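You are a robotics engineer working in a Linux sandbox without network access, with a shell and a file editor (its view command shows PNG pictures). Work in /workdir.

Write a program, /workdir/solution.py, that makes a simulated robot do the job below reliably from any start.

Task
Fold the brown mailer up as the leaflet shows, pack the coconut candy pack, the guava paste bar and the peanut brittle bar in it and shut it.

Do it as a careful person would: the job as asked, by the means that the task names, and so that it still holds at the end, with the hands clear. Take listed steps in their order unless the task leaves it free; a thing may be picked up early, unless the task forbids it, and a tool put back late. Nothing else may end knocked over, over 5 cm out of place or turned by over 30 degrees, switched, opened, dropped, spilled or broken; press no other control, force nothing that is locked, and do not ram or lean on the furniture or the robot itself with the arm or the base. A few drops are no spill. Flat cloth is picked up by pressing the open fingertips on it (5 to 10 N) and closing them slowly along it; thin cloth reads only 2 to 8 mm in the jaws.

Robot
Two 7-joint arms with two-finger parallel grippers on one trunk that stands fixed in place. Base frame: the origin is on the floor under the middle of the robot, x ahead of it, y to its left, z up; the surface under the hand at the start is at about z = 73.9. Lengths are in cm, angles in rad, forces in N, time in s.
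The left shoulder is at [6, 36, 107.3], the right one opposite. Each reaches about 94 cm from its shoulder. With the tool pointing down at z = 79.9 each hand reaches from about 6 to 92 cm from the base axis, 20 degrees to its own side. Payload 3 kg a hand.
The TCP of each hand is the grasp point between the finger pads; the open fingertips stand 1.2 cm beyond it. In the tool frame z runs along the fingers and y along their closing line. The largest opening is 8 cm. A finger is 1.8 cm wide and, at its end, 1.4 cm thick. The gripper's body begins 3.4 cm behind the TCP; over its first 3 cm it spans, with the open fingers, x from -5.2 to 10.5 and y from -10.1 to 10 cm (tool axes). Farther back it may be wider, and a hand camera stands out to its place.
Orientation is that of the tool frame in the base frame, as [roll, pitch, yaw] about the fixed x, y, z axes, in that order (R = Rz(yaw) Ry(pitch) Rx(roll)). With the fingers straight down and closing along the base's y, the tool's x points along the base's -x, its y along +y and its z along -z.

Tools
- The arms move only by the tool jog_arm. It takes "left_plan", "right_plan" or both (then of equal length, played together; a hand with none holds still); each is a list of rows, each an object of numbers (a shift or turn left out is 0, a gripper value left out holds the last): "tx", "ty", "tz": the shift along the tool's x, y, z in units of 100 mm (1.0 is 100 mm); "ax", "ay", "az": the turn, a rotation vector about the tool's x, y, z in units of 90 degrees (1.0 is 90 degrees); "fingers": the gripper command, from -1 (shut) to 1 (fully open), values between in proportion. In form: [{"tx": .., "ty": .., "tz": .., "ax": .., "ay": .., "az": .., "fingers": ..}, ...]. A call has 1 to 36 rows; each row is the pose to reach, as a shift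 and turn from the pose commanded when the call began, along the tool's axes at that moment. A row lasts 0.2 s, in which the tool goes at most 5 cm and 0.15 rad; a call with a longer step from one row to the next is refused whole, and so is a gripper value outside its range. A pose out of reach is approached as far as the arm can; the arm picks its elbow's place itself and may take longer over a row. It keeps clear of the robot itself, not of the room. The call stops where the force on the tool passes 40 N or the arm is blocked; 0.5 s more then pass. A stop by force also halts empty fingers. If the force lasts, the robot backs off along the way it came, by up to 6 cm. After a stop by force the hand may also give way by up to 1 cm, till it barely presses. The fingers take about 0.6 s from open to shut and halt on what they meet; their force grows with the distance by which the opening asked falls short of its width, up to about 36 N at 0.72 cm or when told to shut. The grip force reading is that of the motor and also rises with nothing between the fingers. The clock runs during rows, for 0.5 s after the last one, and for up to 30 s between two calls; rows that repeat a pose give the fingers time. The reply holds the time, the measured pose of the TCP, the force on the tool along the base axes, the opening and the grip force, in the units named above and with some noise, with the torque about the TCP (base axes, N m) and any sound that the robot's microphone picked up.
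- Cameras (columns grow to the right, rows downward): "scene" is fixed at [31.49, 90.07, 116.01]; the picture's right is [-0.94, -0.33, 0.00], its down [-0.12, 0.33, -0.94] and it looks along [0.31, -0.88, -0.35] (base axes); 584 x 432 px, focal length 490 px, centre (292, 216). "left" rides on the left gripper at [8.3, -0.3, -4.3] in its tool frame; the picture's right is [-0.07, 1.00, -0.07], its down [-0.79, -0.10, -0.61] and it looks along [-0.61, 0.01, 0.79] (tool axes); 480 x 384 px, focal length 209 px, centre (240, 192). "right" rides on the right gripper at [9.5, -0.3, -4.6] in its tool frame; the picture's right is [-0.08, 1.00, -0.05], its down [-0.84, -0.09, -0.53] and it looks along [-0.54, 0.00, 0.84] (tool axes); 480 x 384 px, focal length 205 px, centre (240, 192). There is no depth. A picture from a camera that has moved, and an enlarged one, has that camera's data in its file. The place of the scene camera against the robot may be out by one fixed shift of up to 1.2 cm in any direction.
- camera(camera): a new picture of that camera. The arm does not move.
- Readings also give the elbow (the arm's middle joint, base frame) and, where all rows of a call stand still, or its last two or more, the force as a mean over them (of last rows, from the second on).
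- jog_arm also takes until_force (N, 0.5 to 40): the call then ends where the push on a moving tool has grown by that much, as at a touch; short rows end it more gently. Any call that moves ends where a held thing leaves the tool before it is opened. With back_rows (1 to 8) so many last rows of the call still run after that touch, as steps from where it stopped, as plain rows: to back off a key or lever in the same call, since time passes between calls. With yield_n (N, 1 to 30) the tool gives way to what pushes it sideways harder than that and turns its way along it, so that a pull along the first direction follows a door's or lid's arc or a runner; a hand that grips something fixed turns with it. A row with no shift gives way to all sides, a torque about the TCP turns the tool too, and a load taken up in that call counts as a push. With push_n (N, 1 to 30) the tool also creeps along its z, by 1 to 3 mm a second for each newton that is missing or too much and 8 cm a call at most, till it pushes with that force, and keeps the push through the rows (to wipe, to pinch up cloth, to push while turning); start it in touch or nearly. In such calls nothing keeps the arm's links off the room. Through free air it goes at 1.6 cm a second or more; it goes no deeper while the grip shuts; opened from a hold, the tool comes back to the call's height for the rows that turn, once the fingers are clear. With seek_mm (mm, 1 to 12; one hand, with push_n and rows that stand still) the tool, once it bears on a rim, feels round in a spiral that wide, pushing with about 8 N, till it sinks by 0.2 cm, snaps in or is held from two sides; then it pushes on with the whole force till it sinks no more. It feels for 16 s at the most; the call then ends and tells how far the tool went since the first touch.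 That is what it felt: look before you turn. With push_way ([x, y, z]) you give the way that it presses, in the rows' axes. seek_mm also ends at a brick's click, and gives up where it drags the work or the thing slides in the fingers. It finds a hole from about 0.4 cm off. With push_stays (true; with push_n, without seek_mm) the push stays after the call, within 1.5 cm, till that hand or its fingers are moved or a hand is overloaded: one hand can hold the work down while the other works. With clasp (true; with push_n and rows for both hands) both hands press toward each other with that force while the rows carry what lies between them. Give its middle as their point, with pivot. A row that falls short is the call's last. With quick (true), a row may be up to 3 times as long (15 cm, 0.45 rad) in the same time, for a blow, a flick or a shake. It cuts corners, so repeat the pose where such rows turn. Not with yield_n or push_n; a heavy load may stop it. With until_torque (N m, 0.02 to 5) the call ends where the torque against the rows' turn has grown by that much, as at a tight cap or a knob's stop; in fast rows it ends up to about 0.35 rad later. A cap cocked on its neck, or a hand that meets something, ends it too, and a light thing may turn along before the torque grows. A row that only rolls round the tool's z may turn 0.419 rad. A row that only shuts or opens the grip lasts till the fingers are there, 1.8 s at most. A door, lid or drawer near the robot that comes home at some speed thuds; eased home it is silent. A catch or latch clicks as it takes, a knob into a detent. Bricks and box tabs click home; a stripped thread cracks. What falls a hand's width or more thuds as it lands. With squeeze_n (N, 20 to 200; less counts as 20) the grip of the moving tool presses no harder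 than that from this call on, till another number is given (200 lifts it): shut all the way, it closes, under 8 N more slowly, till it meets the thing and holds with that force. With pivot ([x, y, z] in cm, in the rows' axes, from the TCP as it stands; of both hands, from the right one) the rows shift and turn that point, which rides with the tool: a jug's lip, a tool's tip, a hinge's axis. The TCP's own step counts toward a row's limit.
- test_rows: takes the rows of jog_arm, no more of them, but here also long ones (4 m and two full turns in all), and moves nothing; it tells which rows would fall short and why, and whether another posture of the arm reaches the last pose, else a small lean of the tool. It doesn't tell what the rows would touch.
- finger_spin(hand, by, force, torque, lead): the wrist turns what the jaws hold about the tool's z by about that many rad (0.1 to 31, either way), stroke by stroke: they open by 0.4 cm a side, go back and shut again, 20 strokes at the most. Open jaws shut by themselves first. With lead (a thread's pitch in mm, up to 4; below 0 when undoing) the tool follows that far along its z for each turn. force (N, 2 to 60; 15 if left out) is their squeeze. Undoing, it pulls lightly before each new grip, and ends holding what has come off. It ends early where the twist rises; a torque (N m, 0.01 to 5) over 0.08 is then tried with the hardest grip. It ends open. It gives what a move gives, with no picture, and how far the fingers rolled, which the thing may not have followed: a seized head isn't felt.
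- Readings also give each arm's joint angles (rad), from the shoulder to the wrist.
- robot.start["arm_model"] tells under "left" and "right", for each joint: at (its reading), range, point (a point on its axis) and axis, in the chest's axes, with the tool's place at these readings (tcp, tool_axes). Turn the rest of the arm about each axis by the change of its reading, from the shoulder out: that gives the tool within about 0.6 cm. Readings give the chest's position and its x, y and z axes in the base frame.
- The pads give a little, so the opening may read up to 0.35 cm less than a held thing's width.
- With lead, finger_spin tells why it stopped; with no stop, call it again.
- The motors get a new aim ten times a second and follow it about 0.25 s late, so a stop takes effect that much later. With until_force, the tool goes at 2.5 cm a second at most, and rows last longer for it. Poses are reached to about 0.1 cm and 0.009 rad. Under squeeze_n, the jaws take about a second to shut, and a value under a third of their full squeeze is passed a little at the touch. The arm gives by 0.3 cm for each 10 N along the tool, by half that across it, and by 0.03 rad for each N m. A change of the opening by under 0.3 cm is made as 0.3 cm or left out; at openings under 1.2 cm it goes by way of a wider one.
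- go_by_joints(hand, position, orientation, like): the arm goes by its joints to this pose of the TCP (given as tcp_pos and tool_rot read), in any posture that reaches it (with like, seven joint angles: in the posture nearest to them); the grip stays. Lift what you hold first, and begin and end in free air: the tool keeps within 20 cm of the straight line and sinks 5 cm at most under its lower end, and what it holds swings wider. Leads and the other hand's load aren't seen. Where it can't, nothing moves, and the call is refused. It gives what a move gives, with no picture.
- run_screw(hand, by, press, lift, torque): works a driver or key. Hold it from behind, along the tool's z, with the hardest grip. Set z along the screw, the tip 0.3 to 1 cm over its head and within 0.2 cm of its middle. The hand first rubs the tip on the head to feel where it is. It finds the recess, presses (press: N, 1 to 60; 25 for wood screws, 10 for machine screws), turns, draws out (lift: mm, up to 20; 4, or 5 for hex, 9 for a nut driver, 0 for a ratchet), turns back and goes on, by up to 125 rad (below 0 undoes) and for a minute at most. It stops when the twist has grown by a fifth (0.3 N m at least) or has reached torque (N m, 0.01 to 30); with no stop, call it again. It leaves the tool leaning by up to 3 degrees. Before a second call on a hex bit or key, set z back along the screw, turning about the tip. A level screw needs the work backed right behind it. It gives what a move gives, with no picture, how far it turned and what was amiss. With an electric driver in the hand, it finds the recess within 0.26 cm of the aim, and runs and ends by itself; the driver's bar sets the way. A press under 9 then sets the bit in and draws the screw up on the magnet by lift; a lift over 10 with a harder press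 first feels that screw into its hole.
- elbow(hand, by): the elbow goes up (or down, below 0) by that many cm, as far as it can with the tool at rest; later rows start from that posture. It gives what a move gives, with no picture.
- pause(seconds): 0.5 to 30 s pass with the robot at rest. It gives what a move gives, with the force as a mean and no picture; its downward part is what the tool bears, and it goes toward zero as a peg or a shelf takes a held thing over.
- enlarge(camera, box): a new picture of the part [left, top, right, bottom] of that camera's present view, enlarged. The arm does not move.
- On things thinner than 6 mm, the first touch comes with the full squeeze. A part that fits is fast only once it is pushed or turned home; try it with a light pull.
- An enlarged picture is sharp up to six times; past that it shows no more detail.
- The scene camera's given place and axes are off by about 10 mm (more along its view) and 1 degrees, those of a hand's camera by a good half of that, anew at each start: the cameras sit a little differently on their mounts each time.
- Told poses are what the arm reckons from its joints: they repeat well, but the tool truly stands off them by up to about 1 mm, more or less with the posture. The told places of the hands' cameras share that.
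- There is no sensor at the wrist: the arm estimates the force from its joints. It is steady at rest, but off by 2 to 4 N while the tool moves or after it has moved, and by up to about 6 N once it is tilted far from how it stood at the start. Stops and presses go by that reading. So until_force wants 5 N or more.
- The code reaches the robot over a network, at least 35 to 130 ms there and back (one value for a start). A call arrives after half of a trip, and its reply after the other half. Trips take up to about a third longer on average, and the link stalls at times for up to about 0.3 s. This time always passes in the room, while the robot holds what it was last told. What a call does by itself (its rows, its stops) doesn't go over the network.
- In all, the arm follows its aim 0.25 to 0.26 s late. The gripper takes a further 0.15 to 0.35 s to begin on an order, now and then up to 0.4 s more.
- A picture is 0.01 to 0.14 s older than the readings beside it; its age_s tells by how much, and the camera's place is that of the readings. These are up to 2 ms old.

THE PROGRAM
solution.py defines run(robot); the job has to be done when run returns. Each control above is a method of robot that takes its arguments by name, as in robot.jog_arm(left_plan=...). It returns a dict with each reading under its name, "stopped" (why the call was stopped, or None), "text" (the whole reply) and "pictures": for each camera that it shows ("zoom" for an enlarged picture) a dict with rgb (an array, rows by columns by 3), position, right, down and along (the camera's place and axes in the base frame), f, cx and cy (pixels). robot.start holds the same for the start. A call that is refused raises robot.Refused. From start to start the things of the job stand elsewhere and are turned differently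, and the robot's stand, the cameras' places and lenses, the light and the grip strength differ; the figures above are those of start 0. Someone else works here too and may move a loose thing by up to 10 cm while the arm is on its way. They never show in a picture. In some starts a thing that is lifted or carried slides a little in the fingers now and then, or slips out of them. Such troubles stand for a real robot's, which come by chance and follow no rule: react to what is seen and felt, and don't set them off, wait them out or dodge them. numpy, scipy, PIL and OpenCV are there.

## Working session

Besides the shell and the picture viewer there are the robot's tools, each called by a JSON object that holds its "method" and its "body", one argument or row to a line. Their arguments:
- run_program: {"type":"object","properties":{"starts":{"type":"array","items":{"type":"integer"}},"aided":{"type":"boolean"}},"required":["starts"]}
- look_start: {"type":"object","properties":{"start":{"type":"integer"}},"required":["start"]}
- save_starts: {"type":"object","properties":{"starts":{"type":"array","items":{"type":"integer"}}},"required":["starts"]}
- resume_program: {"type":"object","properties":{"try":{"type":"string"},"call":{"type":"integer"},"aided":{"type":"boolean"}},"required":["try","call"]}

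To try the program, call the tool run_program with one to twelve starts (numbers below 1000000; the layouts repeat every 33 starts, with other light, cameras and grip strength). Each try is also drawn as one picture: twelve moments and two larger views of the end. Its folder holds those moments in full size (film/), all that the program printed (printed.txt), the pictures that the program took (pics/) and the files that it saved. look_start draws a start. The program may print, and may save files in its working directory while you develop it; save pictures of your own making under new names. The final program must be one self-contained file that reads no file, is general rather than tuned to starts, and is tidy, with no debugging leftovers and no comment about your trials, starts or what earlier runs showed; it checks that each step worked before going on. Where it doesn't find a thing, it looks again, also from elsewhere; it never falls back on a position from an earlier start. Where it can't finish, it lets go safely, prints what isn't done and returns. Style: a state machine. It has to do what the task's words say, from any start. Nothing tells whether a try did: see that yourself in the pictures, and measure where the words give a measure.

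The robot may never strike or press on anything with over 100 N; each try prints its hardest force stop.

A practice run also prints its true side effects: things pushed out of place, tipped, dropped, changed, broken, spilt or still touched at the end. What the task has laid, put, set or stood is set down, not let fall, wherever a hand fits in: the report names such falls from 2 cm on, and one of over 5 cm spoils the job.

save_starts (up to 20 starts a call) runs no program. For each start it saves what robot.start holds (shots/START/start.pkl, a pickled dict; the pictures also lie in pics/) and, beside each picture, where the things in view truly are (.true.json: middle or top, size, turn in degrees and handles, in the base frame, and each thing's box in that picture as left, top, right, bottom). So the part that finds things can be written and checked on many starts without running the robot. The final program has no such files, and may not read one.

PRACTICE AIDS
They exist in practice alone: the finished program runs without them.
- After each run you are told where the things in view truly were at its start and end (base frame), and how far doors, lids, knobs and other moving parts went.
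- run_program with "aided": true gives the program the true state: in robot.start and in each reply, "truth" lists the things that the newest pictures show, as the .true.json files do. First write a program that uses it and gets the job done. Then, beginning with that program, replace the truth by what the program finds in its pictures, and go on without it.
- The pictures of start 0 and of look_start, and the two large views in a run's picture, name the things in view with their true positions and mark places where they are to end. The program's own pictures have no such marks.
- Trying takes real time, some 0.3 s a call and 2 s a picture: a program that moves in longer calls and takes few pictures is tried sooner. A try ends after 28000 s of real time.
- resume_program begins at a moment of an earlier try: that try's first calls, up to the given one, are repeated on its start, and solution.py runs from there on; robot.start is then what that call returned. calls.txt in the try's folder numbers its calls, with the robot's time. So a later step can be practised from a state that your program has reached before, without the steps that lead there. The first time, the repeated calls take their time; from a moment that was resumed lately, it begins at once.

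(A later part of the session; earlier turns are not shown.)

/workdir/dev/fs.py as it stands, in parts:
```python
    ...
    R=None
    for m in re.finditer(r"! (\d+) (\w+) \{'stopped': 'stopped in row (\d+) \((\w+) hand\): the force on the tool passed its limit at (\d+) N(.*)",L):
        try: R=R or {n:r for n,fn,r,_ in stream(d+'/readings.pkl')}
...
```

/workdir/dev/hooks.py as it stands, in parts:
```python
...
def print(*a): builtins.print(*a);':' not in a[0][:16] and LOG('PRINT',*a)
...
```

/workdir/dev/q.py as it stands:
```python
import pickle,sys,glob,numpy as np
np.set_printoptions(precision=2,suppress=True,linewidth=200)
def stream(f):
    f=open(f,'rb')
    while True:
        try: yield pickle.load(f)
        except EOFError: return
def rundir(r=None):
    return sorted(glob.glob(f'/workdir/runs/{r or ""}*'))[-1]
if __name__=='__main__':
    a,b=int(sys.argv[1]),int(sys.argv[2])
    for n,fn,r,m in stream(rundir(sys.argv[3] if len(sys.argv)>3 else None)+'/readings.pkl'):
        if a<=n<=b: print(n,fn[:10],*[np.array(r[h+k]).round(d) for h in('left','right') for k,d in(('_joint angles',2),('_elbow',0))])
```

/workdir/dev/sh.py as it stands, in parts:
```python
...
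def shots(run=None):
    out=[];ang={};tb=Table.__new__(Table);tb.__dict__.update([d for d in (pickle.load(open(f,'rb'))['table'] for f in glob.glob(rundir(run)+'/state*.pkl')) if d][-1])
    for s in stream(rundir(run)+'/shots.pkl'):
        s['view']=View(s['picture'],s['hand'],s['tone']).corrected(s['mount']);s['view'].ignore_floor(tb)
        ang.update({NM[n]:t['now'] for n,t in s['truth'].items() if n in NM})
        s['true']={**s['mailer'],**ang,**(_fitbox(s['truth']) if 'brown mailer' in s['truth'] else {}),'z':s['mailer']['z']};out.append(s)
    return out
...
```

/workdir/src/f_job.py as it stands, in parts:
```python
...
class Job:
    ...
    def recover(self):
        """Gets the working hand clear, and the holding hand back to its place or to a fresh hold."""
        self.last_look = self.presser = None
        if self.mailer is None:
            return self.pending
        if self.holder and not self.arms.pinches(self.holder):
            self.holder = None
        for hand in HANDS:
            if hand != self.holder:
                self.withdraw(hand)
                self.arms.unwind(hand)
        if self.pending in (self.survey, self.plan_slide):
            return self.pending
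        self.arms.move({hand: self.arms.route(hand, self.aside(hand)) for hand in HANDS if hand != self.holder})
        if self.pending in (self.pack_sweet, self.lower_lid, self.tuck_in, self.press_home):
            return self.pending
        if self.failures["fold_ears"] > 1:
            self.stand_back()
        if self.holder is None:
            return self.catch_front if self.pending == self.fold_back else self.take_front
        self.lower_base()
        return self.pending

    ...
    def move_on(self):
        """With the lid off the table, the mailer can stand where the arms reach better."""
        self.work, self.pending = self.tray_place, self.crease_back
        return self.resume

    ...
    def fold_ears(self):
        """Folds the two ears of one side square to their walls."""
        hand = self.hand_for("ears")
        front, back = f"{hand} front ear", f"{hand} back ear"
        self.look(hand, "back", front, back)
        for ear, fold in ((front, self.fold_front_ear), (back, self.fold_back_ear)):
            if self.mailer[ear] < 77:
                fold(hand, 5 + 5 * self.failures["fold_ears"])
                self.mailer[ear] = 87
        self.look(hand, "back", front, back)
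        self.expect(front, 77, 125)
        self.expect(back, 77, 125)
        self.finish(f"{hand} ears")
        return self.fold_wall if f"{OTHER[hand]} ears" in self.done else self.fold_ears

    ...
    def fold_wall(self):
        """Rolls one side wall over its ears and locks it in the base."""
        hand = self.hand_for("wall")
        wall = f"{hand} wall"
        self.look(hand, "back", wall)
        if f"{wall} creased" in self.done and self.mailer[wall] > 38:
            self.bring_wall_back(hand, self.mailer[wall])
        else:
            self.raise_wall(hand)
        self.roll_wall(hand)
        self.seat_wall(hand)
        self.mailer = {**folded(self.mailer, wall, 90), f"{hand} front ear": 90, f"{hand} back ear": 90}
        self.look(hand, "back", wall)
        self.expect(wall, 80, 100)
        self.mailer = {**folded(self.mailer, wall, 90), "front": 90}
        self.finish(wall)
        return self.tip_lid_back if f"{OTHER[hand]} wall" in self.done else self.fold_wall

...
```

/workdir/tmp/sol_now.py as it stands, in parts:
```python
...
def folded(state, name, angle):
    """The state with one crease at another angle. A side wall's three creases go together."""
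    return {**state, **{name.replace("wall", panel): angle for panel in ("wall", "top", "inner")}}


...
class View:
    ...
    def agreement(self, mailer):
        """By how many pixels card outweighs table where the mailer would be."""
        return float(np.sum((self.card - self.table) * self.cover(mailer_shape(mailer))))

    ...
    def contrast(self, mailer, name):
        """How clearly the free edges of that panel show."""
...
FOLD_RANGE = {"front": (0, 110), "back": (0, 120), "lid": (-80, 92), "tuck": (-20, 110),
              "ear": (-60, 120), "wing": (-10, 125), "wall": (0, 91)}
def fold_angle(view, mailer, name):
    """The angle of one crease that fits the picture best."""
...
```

```bash
cd /workdir && grep -n "fit#3[89]\|fit#4[0-5]" runs/125_start104/log.txt; cat dev/sh.py; python3 dev/sh.py 125_start104 400 451; cat src/c_vision.py
```

```text
84:   fit#382r 114 0.88 [-0.18 -0.01 0.0 -0.3] -> [0.04 0.09 0.0 0.2] lid=-53 r wing=4 |  
85:   fit#400r 99 0.79 [0.04 0.09 0.0 0.2] -> [0.09 0.01 0.0 -0.2] lid=-50 r wing=54 |  
89:   fit#406r 113 0.83 [0.09 0.01 0.0 -0.2] -> [0.12 -0.02 0.0 -0.2] lid=-49 r wing=54 | RLW=96 
90:   fit#417r 102 0.78 [0.12 -0.02 0.0 -0.2] -> [0.09 0.05 0.0 -0.1] lid=-50 r wing=54 | RLW=99 
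94:   fit#423r 111 0.83 [0.06 0.05 0.0 -0.1] -> [0.07 -0.00 0.0 -0.2] lid=-49 r wing=54 |  
95:   fit#434r 111 0.83 [0.07 -0.00 0.0 -0.2] -> [0.10 -0.01 0.0 -0.2] lid=-49 r wing=54 |  
99:   fit#440r 100 0.78 [0.10 -0.01 0.0 -0.2] -> [0.10 -0.00 0.0 -0.0] lid=-49 r wing=54 |  
100:   fit#451r 109 0.79 [0.10 -0.00 0.0 -0.0] -> [0.10 -0.00 0.0 0.0] lid=-49 r wing=98 |  
102:   fit#455r 123 0.93 [0.10 -0.01 0.0 0.1] -> [0.13 -0.06 0.0 -0.2] lid=-49 | lid=-49 
# helpers for looking at shots.pkl
import sys,glob,pickle;sys.path.insert(0,'/workdir/dev')
from q import stream,rundir
exec(''.join(open(f).read() for f in sorted(glob.glob('/workdir/src/?_*.py'))))
h=open('/workdir/dev/hooks.py').read();exec(h[h.index('def _tru'):h.index('def _err')])
from PIL import Image
NM={'front wall':'front','back wall':'back','lid':'lid','tuck flap':'tuck'}
for s in HANDS: NM.update({f'{s} front ear':f'{s} front ear',f'{s} back ear':f'{s} back ear',f'{s} lid wing':f'{s} wing',f'{s} outer wall':f'{s} wall',f'{s} wall top':f'{s} top',f'{s} inner wall':f'{s} inner'})
def shots(run=None):
    out=[];ang={};tb=Table.__new__(Table);tb.__dict__.update([d for d in (pickle.load(open(f,'rb'))['table'] for f in glob.glob(rundir(run)+'/state*.pkl')) if d][-1])
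    for s in stream(rundir(run)+'/shots.pkl'):
        s['view']=View(s['picture'],s['hand'],s['tone']).corrected(s['mount']);s['view'].ignore_floor(tb)
        ang.update({NM[n]:t['now'] for n,t in s['truth'].items() if n in NM})
        s['true']={**s['mailer'],**ang,**(_fitbox(s['truth']) if 'brown mailer' in s['truth'] else {}),'z':s['mailer']['z']};out.append(s)
    return out
def draw(s,*states,k=1.5):
    im=cv2.resize(s['picture']['rgb'],None,fx=k,fy=k,interpolation=cv2.INTER_CUBIC)
    for st,c in zip(states,[(255,255,0),(255,0,255),(0,255,255)]):
        for fr,slab in mailer_shape(st):
            cv2.polylines(im,[np.round(((s['view'].pixels(apply(fr,at_height(slab.corners,.15)))+.5)*k-.5)*8).astype(np.int32)],True,c,1,cv2.LINE_AA,3)
    cv2.putText(im,f"{s['n']} {s['hand']}",(5,20),0,.7,(255,255,255),2);return im
def sheet(ims,cols=2,f='/workdir/tmp/a.png'):
    ims=ims+[0*ims[0]]*(-len(ims)%cols);Image.fromarray(np.vstack([np.hstack(ims[i:i+cols]) for i in range(0,len(ims),cols)])).save(f)
if __name__=='__main__':
    ns=[int(x) for x in sys.argv[2:]];sheet([draw(s,s['true']) for s in shots(sys.argv[1]) if s['n'] in ns])

ab=_ab;fitbox=_fitbox
# ---------------------------------------------------------------- seeing

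def lookup(image, pixels, outside=0):
    pixels = np.asarray(pixels, np.float32)
    return cv2.remap(image, pixels[..., 0], pixels[..., 1], cv2.INTER_LINEAR,
                     borderValue=(outside,) * 4)


class View:
    """A hand camera's picture, sorted by colour. 'tone' is the card's hue in that camera."""

    def __init__(self, picture, hand, tone=None):
        self.picture, self.hand = picture, hand
        self.place = np.array(picture["position"], float)
        self.axes = np.column_stack([picture[key] for key in ("right", "down", "along")])
        self.spread = 0.0
        colour = np.log(cv2.GaussianBlur(picture["rgb"].astype(np.float32), (0, 0), 0.8) + 4)
        self.red = colour[..., 0] - colour[..., 1]
        self.blue = colour[..., 2] - colour[..., 1]
        self.light = colour[..., 1]
        self.tone, leeway = (tone, 0.17) if tone is not None else ((0.14, -0.35), 0.28)
        red, blue = self.red - self.tone[0], self.blue - self.tone[1]
        self.open = np.float32(1 - self.cover(picture["fingers"]))
        self.table = self.open * ((red < -0.32) & (self.light > 3.6))
        self.card = self.open * ((abs(red) < 0.26) & (abs(blue + 0.03) < leeway))

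    def corrected(self, mount):
        """The view with its mount's error taken out: shift, turn and the blur of edges."""
        view = copy.copy(self)
        view.place = self.place + self.axes @ mount[:3]
        view.axes = self.axes @ Rotation.from_rotvec(mount[3:6]).as_matrix()
        view.spread = mount[6]
        return view

    def ignore_floor(self, table):
        """The floor before the table may have the card's colour."""
        rows, columns = np.indices(self.card.shape)
        rays = np.dstack([columns - self.picture["cx"], rows - self.picture["cy"],
                          np.full(rows.shape, self.picture["f"])]) @ self.axes.T
        hits = self.place + rays * (table.z - self.place[2]) / np.minimum(rays[..., 2:], -1)
        self.card = self.card * (table.depth(hits) > 0)

    def pixels(self, points):
        local = (points - self.place) @ self.axes
        centre = np.array([self.picture["cx"], self.picture["cy"]]) - 0.5
        return centre + self.picture["f"] * local[..., :2] / np.maximum(local[..., 2:], 0.5)

    def wrapper(self, sweet):
        """Where the picture has the colour of that sweet's wrapper."""
        red, blue = self.red - self.tone[0], self.blue - self.tone[1]
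        if sweet == GUAVA:
            match = (red > 0) & (red + blue > 0.25)
        elif sweet == PEANUT:
            match = (blue < -0.13) & (abs(red) < 0.3)
        else:
            match = (blue > 0.08) & (abs(red + 0.15) < 0.15) & (self.light > np.median(self.light))
        return match.astype(np.float32)

    def cover(self, shape):
        """The pixels on which the shape lies."""
        cover = np.zeros(self.red.shape, np.uint8)
        for frame, slab in shape:
            for z in (0, slab.thickness):
                corners = self.pixels(apply(frame, at_height(slab.corners, z)))
                cv2.fillPoly(cover, [np.round(corners * 8).astype(np.int32)], 1, shift=3)
        return cover

    def agreement(self, mailer):
        """By how many pixels card outweighs table where the mailer would be."""
        return float(np.sum((self.card - self.table) * self.cover(mailer_shape(mailer))))

    def bare_share(self, sweet):
        """How much of a sweet's place is as green as the table round it."""
        (frame, _), = sweet_shape(sweet)
        points = at_height(np.mgrid[-4.5:5:0.5, -1.5:2:0.5].T, SWEET_HEIGHT / 2)
        on, around = (self.pixels(apply(frame, points * stretch)) for stretch in (1, [1.3, 3, 1]))
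        hues = lookup(self.red, around)[lookup(self.table, around) > 0.9]
        return np.mean(lookup(self.table, on) * (lookup(self.red, on) < np.percentile([0, *hues], 30) + 0.15))

    def contrast(self, mailer, name):
        """How clearly the free edges of that panel show."""
        frame, (_, _, outward, slab) = panel_frames(mailer)[name], PANELS[name]
        points = apply(frame, at_height(slab.rim, CARD / 2))
        free = (slab.normals @ outward[:2] > -0.9) & (points[:, 2] > mailer["z"] + 1)
        start = self.pixels(points)
        along = self.pixels(apply(frame, at_height(slab.rim + slab.normals[:, ::-1] * [-0.25, 0.25], CARD / 2))) - start
        across = along[:, ::-1] * [1, -1] / (np.linalg.norm(along, axis=1, keepdims=True) + 1e-9)
        steps = [np.ptp(lookup(self.light, (start + shift * along)[:, None] + across[:, None] * np.c_[-2:3]), axis=1)
                 for shift in (-1, 0, 1)]
        return np.sum(np.minimum(steps, 0.25).mean(0) * free) / max(1, free.sum())

    def edges(self, shape, reach, card):
        """Pairs the shape's outline with the nearby steps from the thing to the table.

        Gives each pair's slab, point on the slab, outward direction and place in the
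        picture, and how many outline points lie in the picture at all.
        """
        parts = []
        for index, (frame, slab) in enumerate(shape):
            along = slab.normals[:, ::-1] * [-1, 1]
            low, high, ahead, beside = (
                self.pixels(apply(frame, at_height(points, z))) for points, z in (
                    (slab.rim, 0), (slab.rim, slab.thickness),
                    (slab.rim + 0.1 * along, 0), (slab.rim + 0.1 * slab.normals, 0)))
            out = (ahead - low)[:, ::-1] * [1, -1]
            out /= np.linalg.norm(out, axis=1, keepdims=True) + 1e-9
            out *= np.sign(np.sum(out * (beside - low), 1, keepdims=True))
            upper = np.sum(out * (high - low), 1, keepdims=True) > 0
            parts.append((np.full(len(out), index), np.hstack([slab.rim, upper * slab.thickness]),
                          out, np.where(upper, high, low)))
        index, points, out, start = map(np.concatenate, zip(*parts))

        def sample(image, offsets, outside=0):
            return lookup(image, start[:, None] + out[:, None] * offsets[:, None], outside)

        bare = sample(self.cover(shape) + (1 - self.open), np.array([2.0, 4.0]), 1).max(1) == 0
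        offsets = np.arange(-reach, reach + 0.1, 0.25)
        step = sum(sample(self.red, offsets - d) - sample(self.red, offsets + d) for d in (1, 2))
        inside = self.card if card else 1 - self.table
        fits = (sample(self.table, offsets + 3) > 0.5) & (sample(inside, offsets - 3) > 0.5)
        peak = (step >= np.roll(step, 1, 1)) & (step >= np.roll(step, -1, 1))
        score = step * fits * peak * (abs(offsets) < reach) * (1 - 0.4 * abs(offsets) / reach)
        keep = bare & (score.max(1) > 0.2)
        found = start + out * offsets[score.argmax(1), None]
        return (index[keep], points[keep], out[keep], found[keep]), bare.sum()


Fit = namedtuple("Fit", "state matched share")
MOUNT_DOUBT = (0.6, 0.6, 0.6, 0.012, 0.012, 0.012, 0.5)


def mount_of(state, hand):
    return np.array([state.get((hand, i), 0.0) for i in range(len(MOUNT_DOUBT))])


def fit_outline(shape_of, guess, doubt, views, reaches=(14, 9, 5, 3)):
    """Adjusts the state's entries named in 'doubt' till its outline lies on the one seen."""
    keys, scale = list(doubt), np.array(list(doubt.values()), float)
    first = np.array([guess.get(key, 0.0) for key in keys])

    def unpack(change):
        state = {**guess, **dict(zip(keys, first + change * scale))}
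        cameras = [v.corrected(mount_of(state, v.hand)) if (v.hand, 0) in doubt else v for v in views]
        return state, shape_of(state), cameras

    def misfit(change):
        _, shape, cameras = unpack(change)
        frames = np.array([frame for frame, _ in shape])
        gaps = []
        for view, (index, points, out, found) in zip(cameras, pairs):
            placed = np.einsum("nij,nj->ni", frames[index, :3, :3], points) + frames[index, :3, 3]
            gaps.append(np.sum((view.pixels(placed) - found) * out, 1) + view.spread)
        return np.concatenate(gaps)

    change, unit = np.zeros(len(keys)), np.eye(len(keys))
    for reach in reaches:
        _, shape, cameras = unpack(change)
        pairs, shown = zip(*(view.edges(shape, reach, shape_of is mailer_shape) for view in cameras))
        gaps = misfit(change)
        slope = np.column_stack([(misfit(change + 0.01 * way) - gaps) / 0.01 for way in unit])
        move = np.zeros(len(keys))
        for tolerance in (reach, reach / 2, reach / 4, reach / 4):
            weighted = slope.T / (1 + ((gaps + slope @ move) / tolerance) ** 2) ** 2
            move = -np.linalg.solve(weighted @ slope + unit, weighted @ gaps + change)
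        change += move
    matched = int(np.sum(abs(misfit(change)) < 1.5))
    return Fit(unpack(change)[0], matched, matched / max(1, sum(shown)))


FOLD_RANGE = {"front": (0, 110), "back": (0, 120), "lid": (-80, 92), "tuck": (-20, 110),
              "ear": (-60, 120), "wing": (-10, 125), "wall": (0, 91)}


def fold_angle(view, mailer, name):
    """The angle of one crease that fits the picture best."""
    def score(angle):
        state = folded(mailer, name, angle)
        return view.agreement(state) / 3000 + view.contrast(state, name) - abs(angle - mailer.get(name, 0)) / 800

    return max(range(*FOLD_RANGE[name.split()[-1]], 2), key=score)


def search_mailer(views, mailer):
    """Roughly where the mailer has got to, when it is no longer where it was."""
    for shift, turn in ((3, 12), (0.8, 3)):
        x, y, yaw = mailer["x"], mailer["y"], mailer["yaw"]
        places = [{**mailer, "x": x + i * shift, "y": y + j * shift, "yaw": yaw + k * turn}
                  for i, j, k in itertools.product(range(-4, 5), range(-4, 5), range(-3, 4))]
        mailer = max(places, key=lambda place: sum(view.agreement(place) for view in views))
    return mailer


def sprung_back(views, mailer):
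    """How the mailer rests, on its base or on its lid, after it got loose with the back wall half creased."""
    states = [{**mailer, "base": base, "back": back, "front": front}
              for back in range(0, 76, 4) for base in {0, back} for front in range(-12, 61, 6)]
    return max(states, key=lambda state: sum(view.agreement(state) for view in views))


def in_tray(view, mailer, name):
    """Whether that sweet's wrapper shows through the tray's opening."""
    opening, pile = (view.cover([(raised(frame_of(mailer), z), Slab(rectangle(-x, x, -y, y), height))])
                     for x, y, z, height in ((8.7, 5.2, 7.8, 0), (5, 3, 2, 3)))
    inside = opening * pile > 0
    red, blue = view.red[inside] - view.tone[0], view.blue[inside] - view.tone[1]
    match = {COCONUT: (blue > 0.12) & (red < 0.15), GUAVA: (red > 0.35) | (red + blue > 0.35),
             PEANUT: blue < -0.5}[name]
    return match.mean() > 0.17


def lid_gap(view, mailer):
    """The width of the dark slit between the shut lid and the side wall next to the camera."""
    strip = np.mgrid[6.5:9.3:0.1, -2.5:0.6:0.25].T * [SIDE[view.hand], 1]
    light = np.median(lookup(view.light, view.pixels(apply(frame_of(mailer), at_height(strip, 7.7)))), 0)
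    return 0.1 * np.sum(light < np.percentile(light, 80) - 0.35)


class Grid:
    """A plan of the table top, with rows along the robot's x and columns along its y."""
    CELL = 0.5
    ORIGIN = np.array([5.0, -85.0])
    POINTS = np.stack(np.meshgrid(np.arange(5, 105, CELL), np.arange(-85, 85, CELL), indexing="ij"), -1)

    @classmethod
    def cells(cls, points):
        return ((points - cls.ORIGIN) / cls.CELL)[..., ::-1]

    @classmethod
    def seen(cls, view, image, z):
        return lookup(image, view.pixels(at_height(cls.POINTS, z)))

    @classmethod
    def drawn(cls, polygons):
        plan = np.zeros(cls.POINTS.shape[:2], np.uint8)
        for corners in polygons:
            cv2.fillPoly(plan, [np.round(cls.cells(corners) * 8).astype(np.int32)], 1, shift=3)
        return plan > 0

    @classmethod
    def away_from(cls, taken):
        return cls.CELL * cv2.distanceTransform((~taken).astype(np.uint8), cv2.DIST_L2, 5)

    @classmethod
    def least(cls, plan, points):
        return float(lookup(plan, cls.cells(points[None, :, :2])).min())

    @classmethod
    def best(cls, plan):
        return cls.POINTS[np.unravel_index(plan.argmax(), plan.shape)]

    @classmethod
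    def search(cls, layers, yaws, radius):
        """The best place and turn for (plan, pattern) layers, the patterns drawn round PIVOT."""
        size = 2 * round(radius / cls.CELL) + 1
        centre = cls.cells(np.array([PIVOT["x"], PIVOT["y"]]))
        best = (-np.inf, None)
        for yaw in yaws:
            warp = cv2.getRotationMatrix2D(tuple(centre), yaw, 1)
            warp[:, 2] += size // 2 - centre
            score = sum(cv2.filter2D(np.float32(plan), -1,
                                     cv2.warpAffine(np.float32(pattern / pattern.sum()), warp, (size, size)),
                                     borderType=cv2.BORDER_CONSTANT) for plan, pattern in layers)
            if score.max() > best[0]:
                x, y = cls.best(score)
                best = (score.max(), {"x": x, "y": y, "yaw": float(yaw)})
        return best


PIVOT = {"x": 55.0, "y": 0.0, "z": 0.0, "yaw": 0.0}


def bare_table(views, z):
    return np.max([Grid.seen(view, view.table, z) for view in views], 0) > 0.5


def find_blank(views, z):
    """Roughly where the flat blank lies."""
    card = sum(Grid.seen(view, view.card, z) for view in views)
    table = sum(Grid.seen(view, view.table, z) for view in views)
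    votes = (card - table) / np.maximum(card + table, 1)
    blank = Grid.drawn(footprint(mailer_shape(PIVOT)))
    around = ~blank & (Grid.away_from(blank) < 3)
    score, place = Grid.search([(votes, blank), (-votes, around)], range(-180, 180, 3), 36)
    if score < 0.9:
        raise Trouble("the flat mailer is not to be seen")
    return {**place, "z": z}


def card_tone(views, mailer):
    """The card's hue as these views of one camera show it."""
    points = apply(frame_of(mailer), at_height(np.mgrid[-8:8.5, -12:30].T, CARD))
    hues = np.concatenate([
        lookup(np.dstack([view.red, view.blue]), view.pixels(points))[lookup(view.card, view.pixels(points)) > 0.9]
        for view in views])
    if len(hues) < 50:
        raise Trouble("a hand camera does not see the mailer")
    return np.median(hues, 0)


def find_sweets(views, mailer, names, near=None):
    """The states of those of the named sweets that the views show."""
    z = mailer["z"] + SWEET_HEIGHT / 2
    clear = bare_table(views, z) | Grid.drawn(footprint(mailer_shape(mailer)))
    unhidden = [view.open * (1 - view.cover(mailer_shape(mailer))) for view in views]
    shown = np.maximum(sum(Grid.seen(view, part, z) for view, part in zip(views, unhidden)), 1)
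    allowed = ~clear
    if near is not None:
        allowed &= np.linalg.norm(Grid.POINTS - [near["x"], near["y"]], axis=-1) < 20
    size = {"z": mailer["z"], "length": 10.3, "width": 5.0}
    body = Grid.drawn(footprint(sweet_shape({**PIVOT, "length": 9.3, "width": 4.2})))
    around = abs(Grid.away_from(body) - 1.9) < 0.6
    found = {}
    for name in sorted(names, key=lambda name: name == COCONUT):
        colour = sum(Grid.seen(view, view.wrapper(name) * part, z) for view, part in zip(views, unhidden)) / shown
        score, place = Grid.search([(np.minimum(colour, 0.6) * allowed - clear, body), (clear, around)],
                                   range(0, 180, 6), 9)
        if score < 1.05:
            continue
        fit = fit_outline(sweet_shape, {**size, **place}, SWEET_DOUBT, views)
        if fit.matched > 20 and 8.5 < fit.state["length"] < 13 and 3.7 < fit.state["width"] < 6.6:
            found[name] = fit.state
            allowed &= Grid.away_from(Grid.drawn(footprint(sweet_shape(fit.state)))) > 1
    return found


SWEET_DOUBT = {"x": 2, "y": 2, "yaw": 15, "length": 1, "width": 0.6}


def find_table_edge(views, z):
    """The table's near edge as the line x = slope * y + offset."""
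    top = cv2.morphologyEx(bare_table(views, z).astype(np.uint8), cv2.MORPH_OPEN, np.ones((7, 7)))
    columns = np.flatnonzero(top.any(0))
    points = Grid.POINTS[top.argmax(0)[columns], columns] - [Grid.CELL / 2, 0]
    on_line = np.zeros(len(points), bool)
    for a, b in itertools.combinations(points[::6], 2):
        slope = (b[0] - a[0]) / (b[1] - a[1])
        close = abs(points[:, 0] - a[0] - slope * (points[:, 1] - a[1])) < 0.6
        if abs(slope) < 0.8 and close.sum() > on_line.sum():
            on_line = close
    if on_line.sum() < 60:
        raise Trouble("the table's edge is not to be seen")
    return np.polyfit(points[on_line, 1], points[on_line, 0], 1)
```

View /workdir/tmp/a.png

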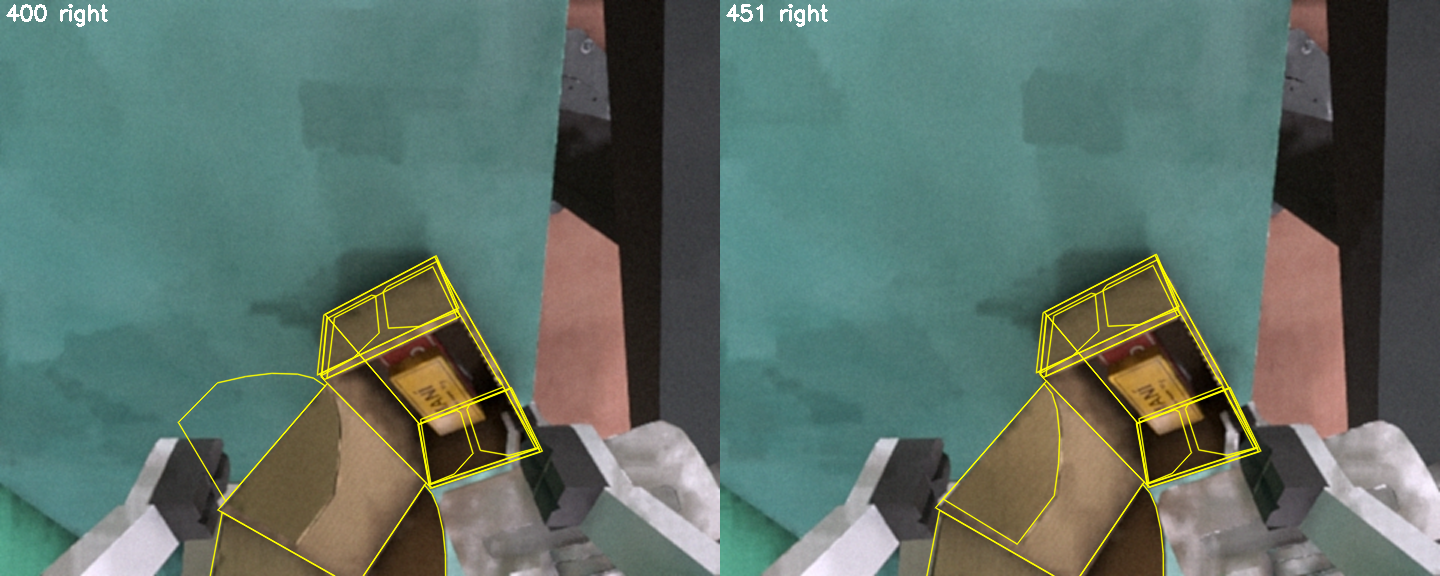

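```bash
cd /workdir && cat > tmp/wg.py <<'EOF'
import sys;sys.path.insert(0,'/workdir/dev')
from sh import *
for s in shots('125_start104'):
    if s['n'] in (400,451):
        m={**s['true'],'right wing':97};v=s['view']
        for a in (30,40,46,50,52,54,56,60,70,80,90,94,96,98,100,104):
            st=folded(m,'right wing',a);print(s['n'],a,round(v.agreement(st)/3000,3),round(v.contrast(st,'right wing'),3),round(abs(a-97)/800,3))
EOF
python3 tmp/wg.py; ls runs | grep -c start; ls -d runs/1[12]*_start* | while read d; do grep -q "fold_wing" $d/log.txt 2>/dev/null && echo -n "$(basename $d) "; done
```

```text
400 30 6.184 0.068 0.084
400 40 6.431 0.086 0.071
400 46 6.594 0.1 0.064
400 50 6.721 0.142 0.059
400 52 6.785 0.193 0.056
400 54 6.841 0.221 0.054
400 56 6.84 0.147 0.051
400 60 6.84 0.08 0.046
400 70 6.84 0.052 0.034
400 80 6.84 0.049 0.021
400 90 6.853 0.061 0.009
400 94 6.853 0.12 0.004
400 96 6.853 0.147 0.001
400 98 6.853 0.148 0.001
400 100 6.853 0.141 0.004
400 104 6.853 0.101 0.009
451 30 6.148 0.073 0.084
451 40 6.386 0.088 0.071
451 46 6.551 0.097 0.064
451 50 6.675 0.138 0.059
451 52 6.744 0.159 0.056
451 54 6.798 0.191 0.054
451 56 6.798 0.158 0.051
451 60 6.798 0.103 0.046
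451 70 6.798 0.079 0.034
451 80 6.805 0.088 0.021
451 90 6.81 0.094 0.009
451 94 6.81 0.098 0.004
451 96 6.81 0.111 0.001
451 98 6.81 0.129 0.001
451 100 6.81 0.132 0.004
451 104 6.81 0.13 0.009
192
111_start86 112_start75 112_start79 112_start82 115_start72 115_start74 118_start67 118_start77 118_start84 118_start85 118_start89 118_start93 118_start96 119_start66 119_start68 119_start69 119_start78 119_start80 119_start83 119_start87 119_start97 120_start68 120_start70 120_start73 120_start76 120_start81 120_start88 120_start90 120_start91 120_start98 125_start101 125_start104 125_start107 125_start114 125_start116 125_start122 125_start128 
```

```bash
cd /workdir && cat > tmp/wg.py <<'EOF'
import sys;sys.path.insert(0,'/workdir/dev')
from sh import *
import os
from multiprocessing import Pool
runs=[os.path.basename(d) for d in sorted(glob.glob('runs/1[12]*_start*')) if os.path.exists(d+'/log.txt') and 'fold_wing' in open(d+'/log.txt').read()]
def f(r):
    o=[]
    for s in shots(r):
        w=s['hand']+' wing'
        if 'fold_wing' in s['fn'] and s['mailer'].get(w)==97:
            v=s['view'];m={**s['mailer']};m=folded(m,'lid',fold_angle(v,m,'lid'))
            A=np.arange(40,125,2);C=np.array([v.contrast(folded(m,w,a),w) for a in A]);G=np.array([v.agreement(folded(m,w,a))/3000 for a in A]);S=C+G-abs(A-97)/800
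            lo=A<72;hi=A>84
            o.append(f"{s['hand'][0]} edge {A[lo][S[lo].argmax()]}:{C[lo][S[lo].argmax()]:.2f} true {A[hi][S[hi].argmax()]}:{C[hi][S[hi].argmax()]:.2f} noise {C[(A>68)&(A<84)].mean():.2f} margin {S[hi].max()-S[lo].max():.3f}")
    return r+' '+' | '.join(o)
with Pool(4) as p: print('\n'.join(p.map(f,runs)))
EOF
python3 tmp/wg.py | cut -c1-200; cat src/b_model.py | sed -n 1,94p
```

```text
111_start86 l edge 52:0.16 true 96:0.15 noise 0.08 margin 0.077 | r edge 52:0.21 true 94:0.17 noise 0.10 margin 0.044
112_start75 r edge 54:0.17 true 100:0.18 noise 0.06 margin 0.074 | l edge 54:0.18 true 94:0.23 noise 0.10 margin 0.133
112_start79 l edge 54:0.22 true 94:0.17 noise 0.07 margin 0.013 | r edge 56:0.18 true 96:0.13 noise 0.05 margin 0.006
112_start82 l edge 52:0.24 true 96:0.22 noise 0.10 margin 0.065 | r edge 52:0.13 true 96:0.16 noise 0.06 margin 0.088
115_start72 l edge 54:0.22 true 96:0.16 noise 0.06 margin 0.005 | r edge 54:0.17 true 96:0.18 noise 0.08 margin 0.077
115_start74 l edge 52:0.17 true 96:0.17 noise 0.07 margin 0.104 | r edge 52:0.19 true 96:0.23 noise 0.11 margin 0.129
118_start67 l edge 54:0.21 true 92:0.17 noise 0.06 margin 0.031 | r edge 52:0.21 true 96:0.17 noise 0.06 margin 0.062
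118_start77 l edge 52:0.23 true 94:0.23 noise 0.11 margin 0.108 | r edge 54:0.20 true 98:0.15 noise 0.04 margin 0.009
118_start84 l edge 50:0.20 true 96:0.21 noise 0.08 margin 0.083 | r edge 52:0.20 true 92:0.21 noise 0.09 margin 0.115
118_start85 r edge 54:0.21 true 96:0.22 noise 0.11 margin 0.087 | l edge 56:0.21 true 96:0.16 noise 0.06 margin 0.005
118_start89 l edge 54:0.13 true 96:0.20 noise 0.07 margin 0.121 | r edge 52:0.19 true 96:0.24 noise 0.12 margin 0.132
118_start93 l edge 54:0.20 true 96:0.23 noise 0.11 margin 0.120 | r edge 54:0.11 true 96:0.18 noise 0.05 margin 0.123
118_start96 r edge 54:0.12 true 94:0.21 noise 0.07 margin 0.148 | l edge 52:0.21 true 96:0.21 noise 0.10 margin 0.067
119_start66 l edge 52:0.20 true 96:0.19 noise 0.07 margin 0.079 | r edge 54:0.19 true 96:0.20 noise 0.08 margin 0.086
119_start68 r edge 52:0.20 true 96:0.19 noise 0.06 margin 0.088 | l edge 52:0.21 true 94:0.23 noise 0.11 margin 0.096
119_start69 l edge 56:0.09 true 96:0.13 noise 0.04 margin 0.087 | r edge 54:0.15 true 96:0.19 noise 0.07 margin 0.087
119_start78 l edge 52:0.20 true 96:0.17 noise 0.07 margin 0.047 | r edge 52:0.21 true 96:0.22 noise 0.10 margin 0.124
119_start80 l edge 54:0.16 true 98:0.20 noise 0.06 margin 0.089 | r edge 54:0.20 true 96:0.20 noise 0.08 margin 0.073
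119_start83 l edge 54:0.14 true 94:0.16 noise 0.07 margin 0.063 | r edge 54:0.16 true 96:0.18 noise 0.09 margin 0.080
119_start87 r edge 54:0.12 true 96:0.17 noise 0.06 margin 0.114 | l edge 52:0.21 true 96:0.20 noise 0.08 margin 0.069
119_start97 l edge 52:0.23 true 94:0.21 noise 0.07 margin 0.054 | r edge 52:0.22 true 94:0.17 noise 0.06 margin 0.035
120_start68 r edge 52:0.19 true 96:0.19 noise 0.07 margin 0.084 | l edge 52:0.19 true 96:0.22 noise 0.09 margin 0.103
120_start70 l edge 56:0.10 true 94:0.16 noise 0.06 margin 0.105 | r edge 54:0.20 true 94:0.20 noise 0.11 margin 0.078
120_start73 r edge 54:0.11 true 94:0.17 noise 0.06 margin 0.104 | l edge 54:0.20 true 94:0.23 noise 0.13 margin 0.094
120_start76 l edge 54:0.17 true 96:0.24 noise 0.13 margin 0.122 | r edge 52:0.19 true 94:0.19 noise 0.07 margin 0.114
120_start81 l edge 54:0.24 true 92:0.21 noise 0.10 margin 0.059 | r edge 54:0.22 true 96:0.22 noise 0.10 margin 0.054
120_start88 l edge 54:0.09 true 96:0.13 noise 0.05 margin 0.095 | r edge 54:0.16 true 98:0.20 noise 0.08 margin 0.099
120_start90 l edge 52:0.16 true 96:0.20 noise 0.10 margin 0.126 | r edge 56:0.13 true 98:0.15 noise 0.08 margin 0.081
120_start91 l edge 54:0.15 true 94:0.22 noise 0.10 margin 0.145 | r edge 52:0.15 true 96:0.20 noise 0.07 margin 0.124
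120_start98 l edge 56:0.10 true 98:0.16 noise 0.06 margin 0.122 | r edge 54:0.16 true 98:0.16 noise 0.06 margin 0.099
125_start101 r edge 54:0.13 true 96:0.16 noise 0.06 margin 0.097 | l edge 54:0.21 true 94:0.18 noise 0.06 margin 0.053
125_start104 l edge 70:0.09 true 96:0.16 noise 0.10 margin 0.100 | r edge 54:0.22 true 96:0.15 noise 0.04 margin -0.003 | r edge 54:0.19 true 100:0.11 noise 0.06 margin -0.022 | r edge 54:0.19 true 10
125_start107 l edge 56:0.10 true 96:0.15 noise 0.06 margin 0.098 | r edge 54:0.17 true 94:0.18 noise 0.08 margin 0.071
125_start114 l edge 54:0.13 true 96:0.18 noise 0.07 margin 0.112 | r edge 54:0.11 true 96:0.18 noise 0.07 margin 0.129
125_start116 l edge 54:0.19 true 94:0.17 noise 0.06 margin 0.026 | r edge 52:0.22 true 98:0.22 noise 0.11 margin 0.094
125_start122 l edge 52:0.22 true 94:0.18 noise 0.06 margin 0.047 | r edge 54:0.22 true 94:0.24 noise 0.13 margin 0.099
125_start128 l edge 54:0.11 true 96:0.19 noise 0.07 margin 0.130 | r edge 70:0.13 true 92:0.24 noise 0.13 margin 0.143
# ---------------------------------------------------------------- shapes
# A thing's state is a dict: x, y, z, yaw, and its fold angles or its size.

CARD = 0.3
SWEET_HEIGHT = 1.65


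class Slab:
    """A flat outline of some thickness, with points and outward normals along its rim."""

    def __init__(self, corners, thickness=CARD, spacing=0.8):
        corners = np.array(corners, float)
        if cv2.contourArea(corners.astype(np.float32), oriented=True) < 0:
            corners = corners[::-1]
        rim, normals = [], []
        for a, b in zip(corners, np.roll(corners, -1, 0)):
            length = np.linalg.norm(b - a)
            count = max(1, round(length / spacing))
            rim += [a + (b - a) * (i + 0.5) / count for i in range(count)]
            normals += [np.array([b[1] - a[1], a[0] - b[0]]) / length] * count
        self.corners, self.thickness = corners, thickness
        self.rim, self.normals = np.array(rim), np.array(normals)


Panel = namedtuple("Panel", "parent crease outward slab")


def mailer_panels():
    """The cutting pattern: each panel hangs on its parent, 'crease' cm along 'outward'."""
    def both_halves(half):
        return Slab(half + [(-x, y) for x, y in half[::-1]])

    front = [(0.5, -12.15), (1.05, -13.1), (9.5, -13.1), (9.5, -5.65)]
    tuck = [(8.3, 24.12), (8.3, 28.75), (8.0, 29.9), (7.15, 30.75), (6.0, 31.05)]
    ear = [(9.5, 5.95), (14.35, 5.95), (14.75, 6.4), (14.75, 11.35), (12.3, 12.75), (9.5, 12.95)]
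    wing = [(8.7, 13.4), (10, 13.6), (11.3, 14.2), (12.9, 15.35), (14.2, 16.6), (15.35, 18),
            (15.35, 21.1), (8.7, 23.45)]
    inner = [(18.02, -5.4), (25.45, -5.1), (25.45, 5.1), (18.02, 5.4)]
    panels = {
        "base": Panel(None, -5.65, -Y, both_halves([(9.82, -5.65), (9.82, 5.65)])),
        "front": Panel("base", 5.65, -Y, both_halves(front)),
        "back": Panel("base", 5.65, Y, both_halves([(9.5, 5.65), (9.5, 13.15)])),
        "lid": Panel("back", 13.15, Y, both_halves([(8.7, 13.15), (8.7, 24.12)])),
        "tuck": Panel("lid", 24.12, Y, both_halves(tuck)),
    }
    for side, sign in SIDE.items():
        for name, parent, crease, corners in (
                ("front ear", "front", 9.49, np.multiply(ear, [1, -1])),
                ("back ear", "back", 9.49, ear),
                ("wing", "lid", 8.7, wing),
                ("wall", "base", 9.82, rectangle(9.82, 17.33, -5.8, 5.8)),
                ("top", f"{side} wall", 17.33, rectangle(17.33, 18.02, -5.6, 5.6)),
                ("inner", f"{side} top", 18.02, inner)):
            slab = Slab(np.multiply(corners, [sign, 1]))
            panels[f"{side} {name}"] = Panel(parent, crease, sign * X, slab)
    return panels


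PANELS = mailer_panels()
SWEET = Slab(rectangle(-5, 5, -2.5, 2.5), SWEET_HEIGHT, 0.5)


def frame_of(state):
    return pose([state["x"], state["y"], state["z"]], rot(Z, state["yaw"]))


def folded(state, name, angle):
    """The state with one crease at another angle. A side wall's three creases go together."""
    return {**state, **{name.replace("wall", panel): angle for panel in ("wall", "top", "inner")}}


def panel_frames(state):
    """For each panel, the frame that takes it from the flat pattern to where it stands."""
    frames = {None: frame_of(state)}
    for name, panel in PANELS.items():
        crease = panel.crease * panel.outward + CARD / 2 * Z
        axis = [panel.outward[1], -panel.outward[0], 0]
        frames[name] = frames[panel.parent] @ hinge(crease, axis, state.get(name, 0))
    return frames


def mailer_shape(state):
    frames = panel_frames(state)
    return [(frames[name], panel.slab) for name, panel in PANELS.items()]


def sweet_shape(state):
    return [(frame_of(state) @ np.diag([state["length"] / 10, state["width"] / 5, 1, 1]), SWEET)]


def footprint(shape):
    return [apply(frame, at_height(slab.corners, 0))[:, :2] for frame, slab in shape]
```

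```bash
cd /workdir && cat > tmp/mg.py <<'EOF'
import sys;sys.path.insert(0,'/workdir/dev')
from sh import *
import os,collections
from multiprocessing import Pool
runs=[os.path.basename(d) for d in sorted(glob.glob('runs/1[12]*_start*')) if os.path.exists(d+'/log.txt') and 'fold_wing' in open(d+'/log.txt').read()]
def f(r):
    o=[]
    for s in shots(r):
        h=s['hand'];m0=s['mailer'];T=[]
        if 'fold_ears' in s['fn']: T+=[(f'{h} {e} ear',77,125) for e in('front','back') if m0.get(f'{h} {e} ear')==87]
        if 'fold_wall' in s['fn'] and m0.get(h+' wall')==90 and 'free' not in s['fn']: T+=[(h+' wall',80,100)]
        if 'fold_back' in s['fn'] and m0.get('back')==60: T+=[('back',48,100)]
        if 'crease_back' in s['fn'] and m0.get('back')==93: T+=[('back',85,110)]
        if 'tip_lid_back' in s['fn'] and m0.get('lid')==-50: T+=[('lid',-80,-38)]
        if 'lower_lid' in s['fn'] and m0.get('lid')==22: T+=[('lid',5,60)]
        if 'tuck_in' in s['fn'] and m0.get('lid')==90: T+=[('lid',76,100)]
        for w,a,b in T:
            v=s['view'];m=m0
            A=np.arange(*FOLD_RANGE[w.split()[-1]],2);S=np.array([v.contrast(folded(m,w,x),w)+v.agreement(folded(m,w,x))/3000-abs(x-m[w])/800 for x in A])
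            ok=(A>=a)&(A<=b);bad=(A<a-6)|(A>b+6)
            o.append((w.replace('left ','').replace('right ','')+str(a),round(S[ok].max()-S[bad].max(),3),int(A[ok][S[ok].argmax()]),int(A[bad][S[bad].argmax()]),r,s['n']))
    return o
with Pool(4) as p: R=sum(p.map(f,runs),[])
D=collections.defaultdict(list)
for k,*x in R: D[k].append(x)
for k,v in D.items(): v.sort();print(k,len(v),'median',v[len(v)//2][0],' '.join(f"{a:.3f}({b}/{c} {d}#{e})" for a,b,c,d,e in v[:4]))
EOF
python3 tmp/mg.py; grep -n -B6 -A6 "stands at 51" runs/125_start114/log.txt | cut -c1-170
```

```text
back48 37 median 1.106 0.646(60/40 118_start67#117) 0.698(60/40 119_start78#106) 0.727(60/40 118_start77#100) 0.735(60/40 115_start74#118)
back85 37 median 3.144 1.716(98/78 118_start85#118) 2.048(104/118 119_start83#125) 2.138(98/78 120_start88#145) 2.240(98/78 118_start96#164)
front ear77 74 median 0.085 0.020(86/70 112_start82#125) 0.043(86/70 119_start97#159) 0.046(86/70 125_start128#176) 0.047(90/-2 125_start114#240)
back ear77 74 median 0.157 0.046(88/52 125_start104#219) 0.074(88/46 118_start67#185) 0.076(88/40 118_start84#169) 0.087(88/70 125_start114#184)
wall80 75 median 0.192 -0.423(80/52 125_start114#266) 0.112(88/72 119_start83#229) 0.114(90/60 111_start86#206) 0.130(90/62 118_start84#219)
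lid-80 37 median 0.688 0.158(-48/-30 120_start88#262) 0.245(-50/-30 112_start75#265) 0.320(-46/-30 120_start98#238) 0.332(-48/-30 125_start104#283)
lid5 37 median 1.823 0.878(24/-4 118_start85#360) 1.233(24/68 112_start75#403) 1.352(28/90 111_start86#370) 1.366(24/68 118_start93#388)
lid76 37 median 0.385 0.255(90/68 118_start85#377) 0.257(90/68 112_start75#420) 0.280(90/68 125_start107#456) 0.289(90/68 125_start116#394)
49-   fit#226r 124 0.74 [0.06 0.28 0.0 0.3] -> [-0.06 0.03 0.0 -0.1] back=84 r front ear=-1 r back ear=-25 |  
50-   fit#240r 108 0.66 [-0.06 0.03 0.0 -0.1 t1] -> [0.03 -0.03 0.0 0.1 t1] back=91 r front ear=90 r back ear=86 | BW=88 RFE=88 
51-fold_wall #240 t522  [0.03 -0.03 0.0 0.1 t1] 
52-   ! 251 roll_wall {'stopped': 'stopped in row 1 (right hand): the held thing left the tool; the commanded pose is now the measured one'}
53-   ! 254 roll_wall {'stopped': 'stopped in row 1 (right hand): the held thing left the tool; the commanded pose is now the measured one'}
54-   fit#266r 111 0.74 [-0.23 0.03 0.1 0.4 t1] -> [0.10 -0.07 0.1 -0.0 t1] back=83 r wall=51 | BW=82 RIW=71 RWT=41 
55:   TROUBLE 266 fold_wall>expect the right wall stands at 51 degrees 
56-recover #266 t591  [0.10 -0.07 0.1 -0.0 t1] {'roll_wall': 14, 'seat_wall': 30}
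57-fold_wall #270 t597  [0.08 -0.07 0.1 -0.0 t1] 
58-   fit#272r 115 0.75 [0.08 -0.07 0.1 -0.0 t1] -> [0.02 0.03 0.1 -0.2 t1] back=83 r wall=52 |  
59-   ! 283 roll_wall {'heard': 'click, click'}
60-   fit#289r 118 0.75 [-0.01 -0.06 0.0 -0.5] -> [-0.03 0.07 0.0 0.4] back=90 r wall=87 | BW=88 RWT=88 
61-fold_wall #289 t643  [-0.03 0.07 0.0 0.4] {'roll_wall': 17, 'seat_wall': 21}
```

```bash
cd /workdir && grep -H "passed its limit" runs/1[012][0-9]_*/log.txt | sed 's/runs\///; s/\/log.txt//; s/{.stopped.: .stopped//; s/the force on the tool passed its limit//; s/ (the readings.*//; s/; the comm.*//' | cut -c1-110; python3 dev/q.py 119 125 125_start101
```

```text
100_start62:   ! 113 recover  in row 15 (left hand):  at 46 N
100_start62:   TROUBLE 113 recover>go>move stopped in row 15 (left hand):  at 46 N
100_start62:   ! 116 recover  in row 7 (left hand):  at 44 N
100_start62:   TROUBLE 116 recover>go>move stopped in row 7 (left hand):  at 44 N
100_start62:   ! 119 recover  in row 7 (left hand):  at 47 N
100_start62:   TROUBLE 119 recover>go>move stopped in row 7 (left hand):  at 47 N
100_start62:   ! 122 recover  in row 6 (left hand):  at 44 N
100_start62:   TROUBLE 122 recover>go>move stopped in row 6 (left hand):  at 44 N
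100_start62:   ! 124 give_up  in row 14 (left hand):  at 41 N
100_start62:   TROUBLE 124 give_up>go>move stopped in row 14 (left hand):  at 41 N
101_start62:   ! 219 roll_wall  in row 7 (right hand):  at 49 N
101_start62:   TROUBLE 219 fold_wall>roll_wall>go>move stopped in row 7 (right hand):  at 49 N
101_start62:   ! 231 roll_wall  in row 7 (right hand):  at 53 N
101_start62:   TROUBLE 231 fold_wall>roll_wall>go>move stopped in row 7 (right hand):  at 53 N
101_start62:   ! 243 roll_wall  in row 7 (right hand):  at 50 N
101_start62:   TROUBLE 243 fold_wall>roll_wall>go>move stopped in row 7 (right hand):  at 50 N
107_start52:   ! 84 slide_blank  in row 2 (right hand):  at 40 N
107_start52:   TROUBLE 84 slide_blank>move stopped in row 2 (right hand):  at 40 N
107_start59:   ! 66 slide_blank  in row 31 (left hand):  at 52 N
107_start59:   TROUBLE 66 slide_blank>move stopped in row 31 (left hand):  at 52 N
107_start59:   ! 104 pinch  in row 1 (right hand):  at 40 N
108_start95:   ! 92 lift_front  in row 11 (left hand):  at 41 N
108_start95:   TROUBLE 92 lift_front>go>move stopped in row 11 (left hand):  at 41 N
108_start95:   ! 115 lift_front  in row 17 (right hand):  at 45 N
112_start79:   ! 65 pinch  in row 1 (right hand):  at 40 N
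115_start72:   ! 15 feel_table  in row 2 (left hand):  at 42 N
115_start72:   TROUBLE 15 feel_table>touch_down>lift>go stopped in row 2 (left hand):  at 42 N
115_start72:   ! 84 lift_front  in row 17 (right hand):  at 40 N
115_start72:   ! 112 crease_back  in row 5 (left hand):  at 52 N
115_start72:   TROUBLE 112 crease_back>go>move stopped in row 5 (left hand):  at 52 N
115_start72:   ! 123 crease_back  in row 5 (left hand):  at 58 N
115_start72:   TROUBLE 123 crease_back>go>move stopped in row 5 (left hand):  at 58 N
115_start74:   ! 101 pinch  in row 1 (right hand):  at 40 N
115_start74:   ! 381 tuck_in  in row 12 (right hand):  at 40 N
115_start80:   ! 163 raise_wall  in row 27 (left hand):  at 40 N
115_start80:   TROUBLE 163 fold_wall>raise_wall>approach>go stopped in row 27 (left hand):  at 40 N
115_start96:   ! 218 roll_wall  in row 1 (left hand):  at 51 N
115_start96:   TROUBLE 218 fold_wall>roll_wall>go>move stopped in row 1 (left hand):  at 51 N
115_start96:   ! 227 roll_wall  in row 8 (left hand):  at 50 N
115_start96:   TROUBLE 227 fold_wall>roll_wall>go>move stopped in row 8 (left hand):  at 50 N
118_start84:   ! 317 pinch  in row 1 (left hand):  at 41 N
119_start83:   ! 113 crease_back  in row 5 (left hand):  at 73 N
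120_start68:   ! 87 pinch  in row 1 (left hand):  at 40 N
120_start70:   ! 383 tuck_in  in row 12 (right hand):  at 40 N
120_start81:   ! 99 lift_front  in row 2 (right hand):  at 40 N
120_start81:   ! 102 lift_front  in row 1 (right hand):  at 40 N
120_start91:   ! 100 lift_front  in row 2 (right hand):  at 40 N
121_start81:   ! 21 feel_table  in row 2 (right hand):  at 40 N
121_start81:   ! 99 lift_front  in row 17 (right hand):  at 40 N
121_start87:   ! 24 feel_table  in row 2 (right hand):  at 40 N
125_start101:   ! 122 crease_back  in row 3 (left hand):  at 68 N
125_start104:   ! 84 lift_front  in row 2 (right hand):  at 40 N
125_start114:   ! 140 crease_back  in row 30 (right hand):  at 40 N
125_start114:   ! 469 tuck_in  in row 12 (right hand):  at 40 N
125_start128:   ! 359 pinch  in row 1 (left hand):  at 40 N
119 crease_bac [-0.03  0.48  0.52  2.6   0.57  0.01 -1.71] [ 27.  33. 132.] [-0.24 -0.38  0.62  2.78  0.35  0.7  -1.48] [  2. -30. 139.]
120 crease_bac [-0.03  0.48  0.52  2.6   0.57  0.01 -1.71] [ 27.  33. 132.] [-0.03  0.6   0.56  1.64 -0.22  1.19 -2.56] [ 30. -32. 130.]
121 crease_bac [-0.03  0.48  0.52  2.6   0.57  0.01 -1.71] [ 27.  33. 132.] [-0.01  0.38  0.58  2.37 -0.21  0.6  -2.4 ] [ 24. -32. 134.]
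122 crease_bac [-0.04  0.47  0.52  2.6   0.56  0.02 -1.71] [ 27.  33. 132.] [ 0.    0.44  0.55  2.33 -0.25  0.59 -2.39] [ 26. -32. 133.]
123 crease_bac [-0.03  0.48  0.51  2.6   0.56  0.01 -1.71] [ 27.  33. 132.] [ 0.    0.44  0.55  2.33 -0.25  0.59 -2.39] [ 26. -32. 133.]
124 crease_bac [-0.04  0.48  0.52  2.6   0.56  0.   -1.71] [ 27.  33. 132.] [ 0.01  0.46  0.54  2.31 -0.27  0.59 -2.4 ] [ 26. -32. 133.]
125 crease_bac [-0.04  0.48  0.52  2.6   0.56  0.01 -1.71] [ 27.  33. 132.] [ 0.16  0.43  0.39  2.44 -0.48  0.34 -2.17] [ 25. -30. 133.]
```

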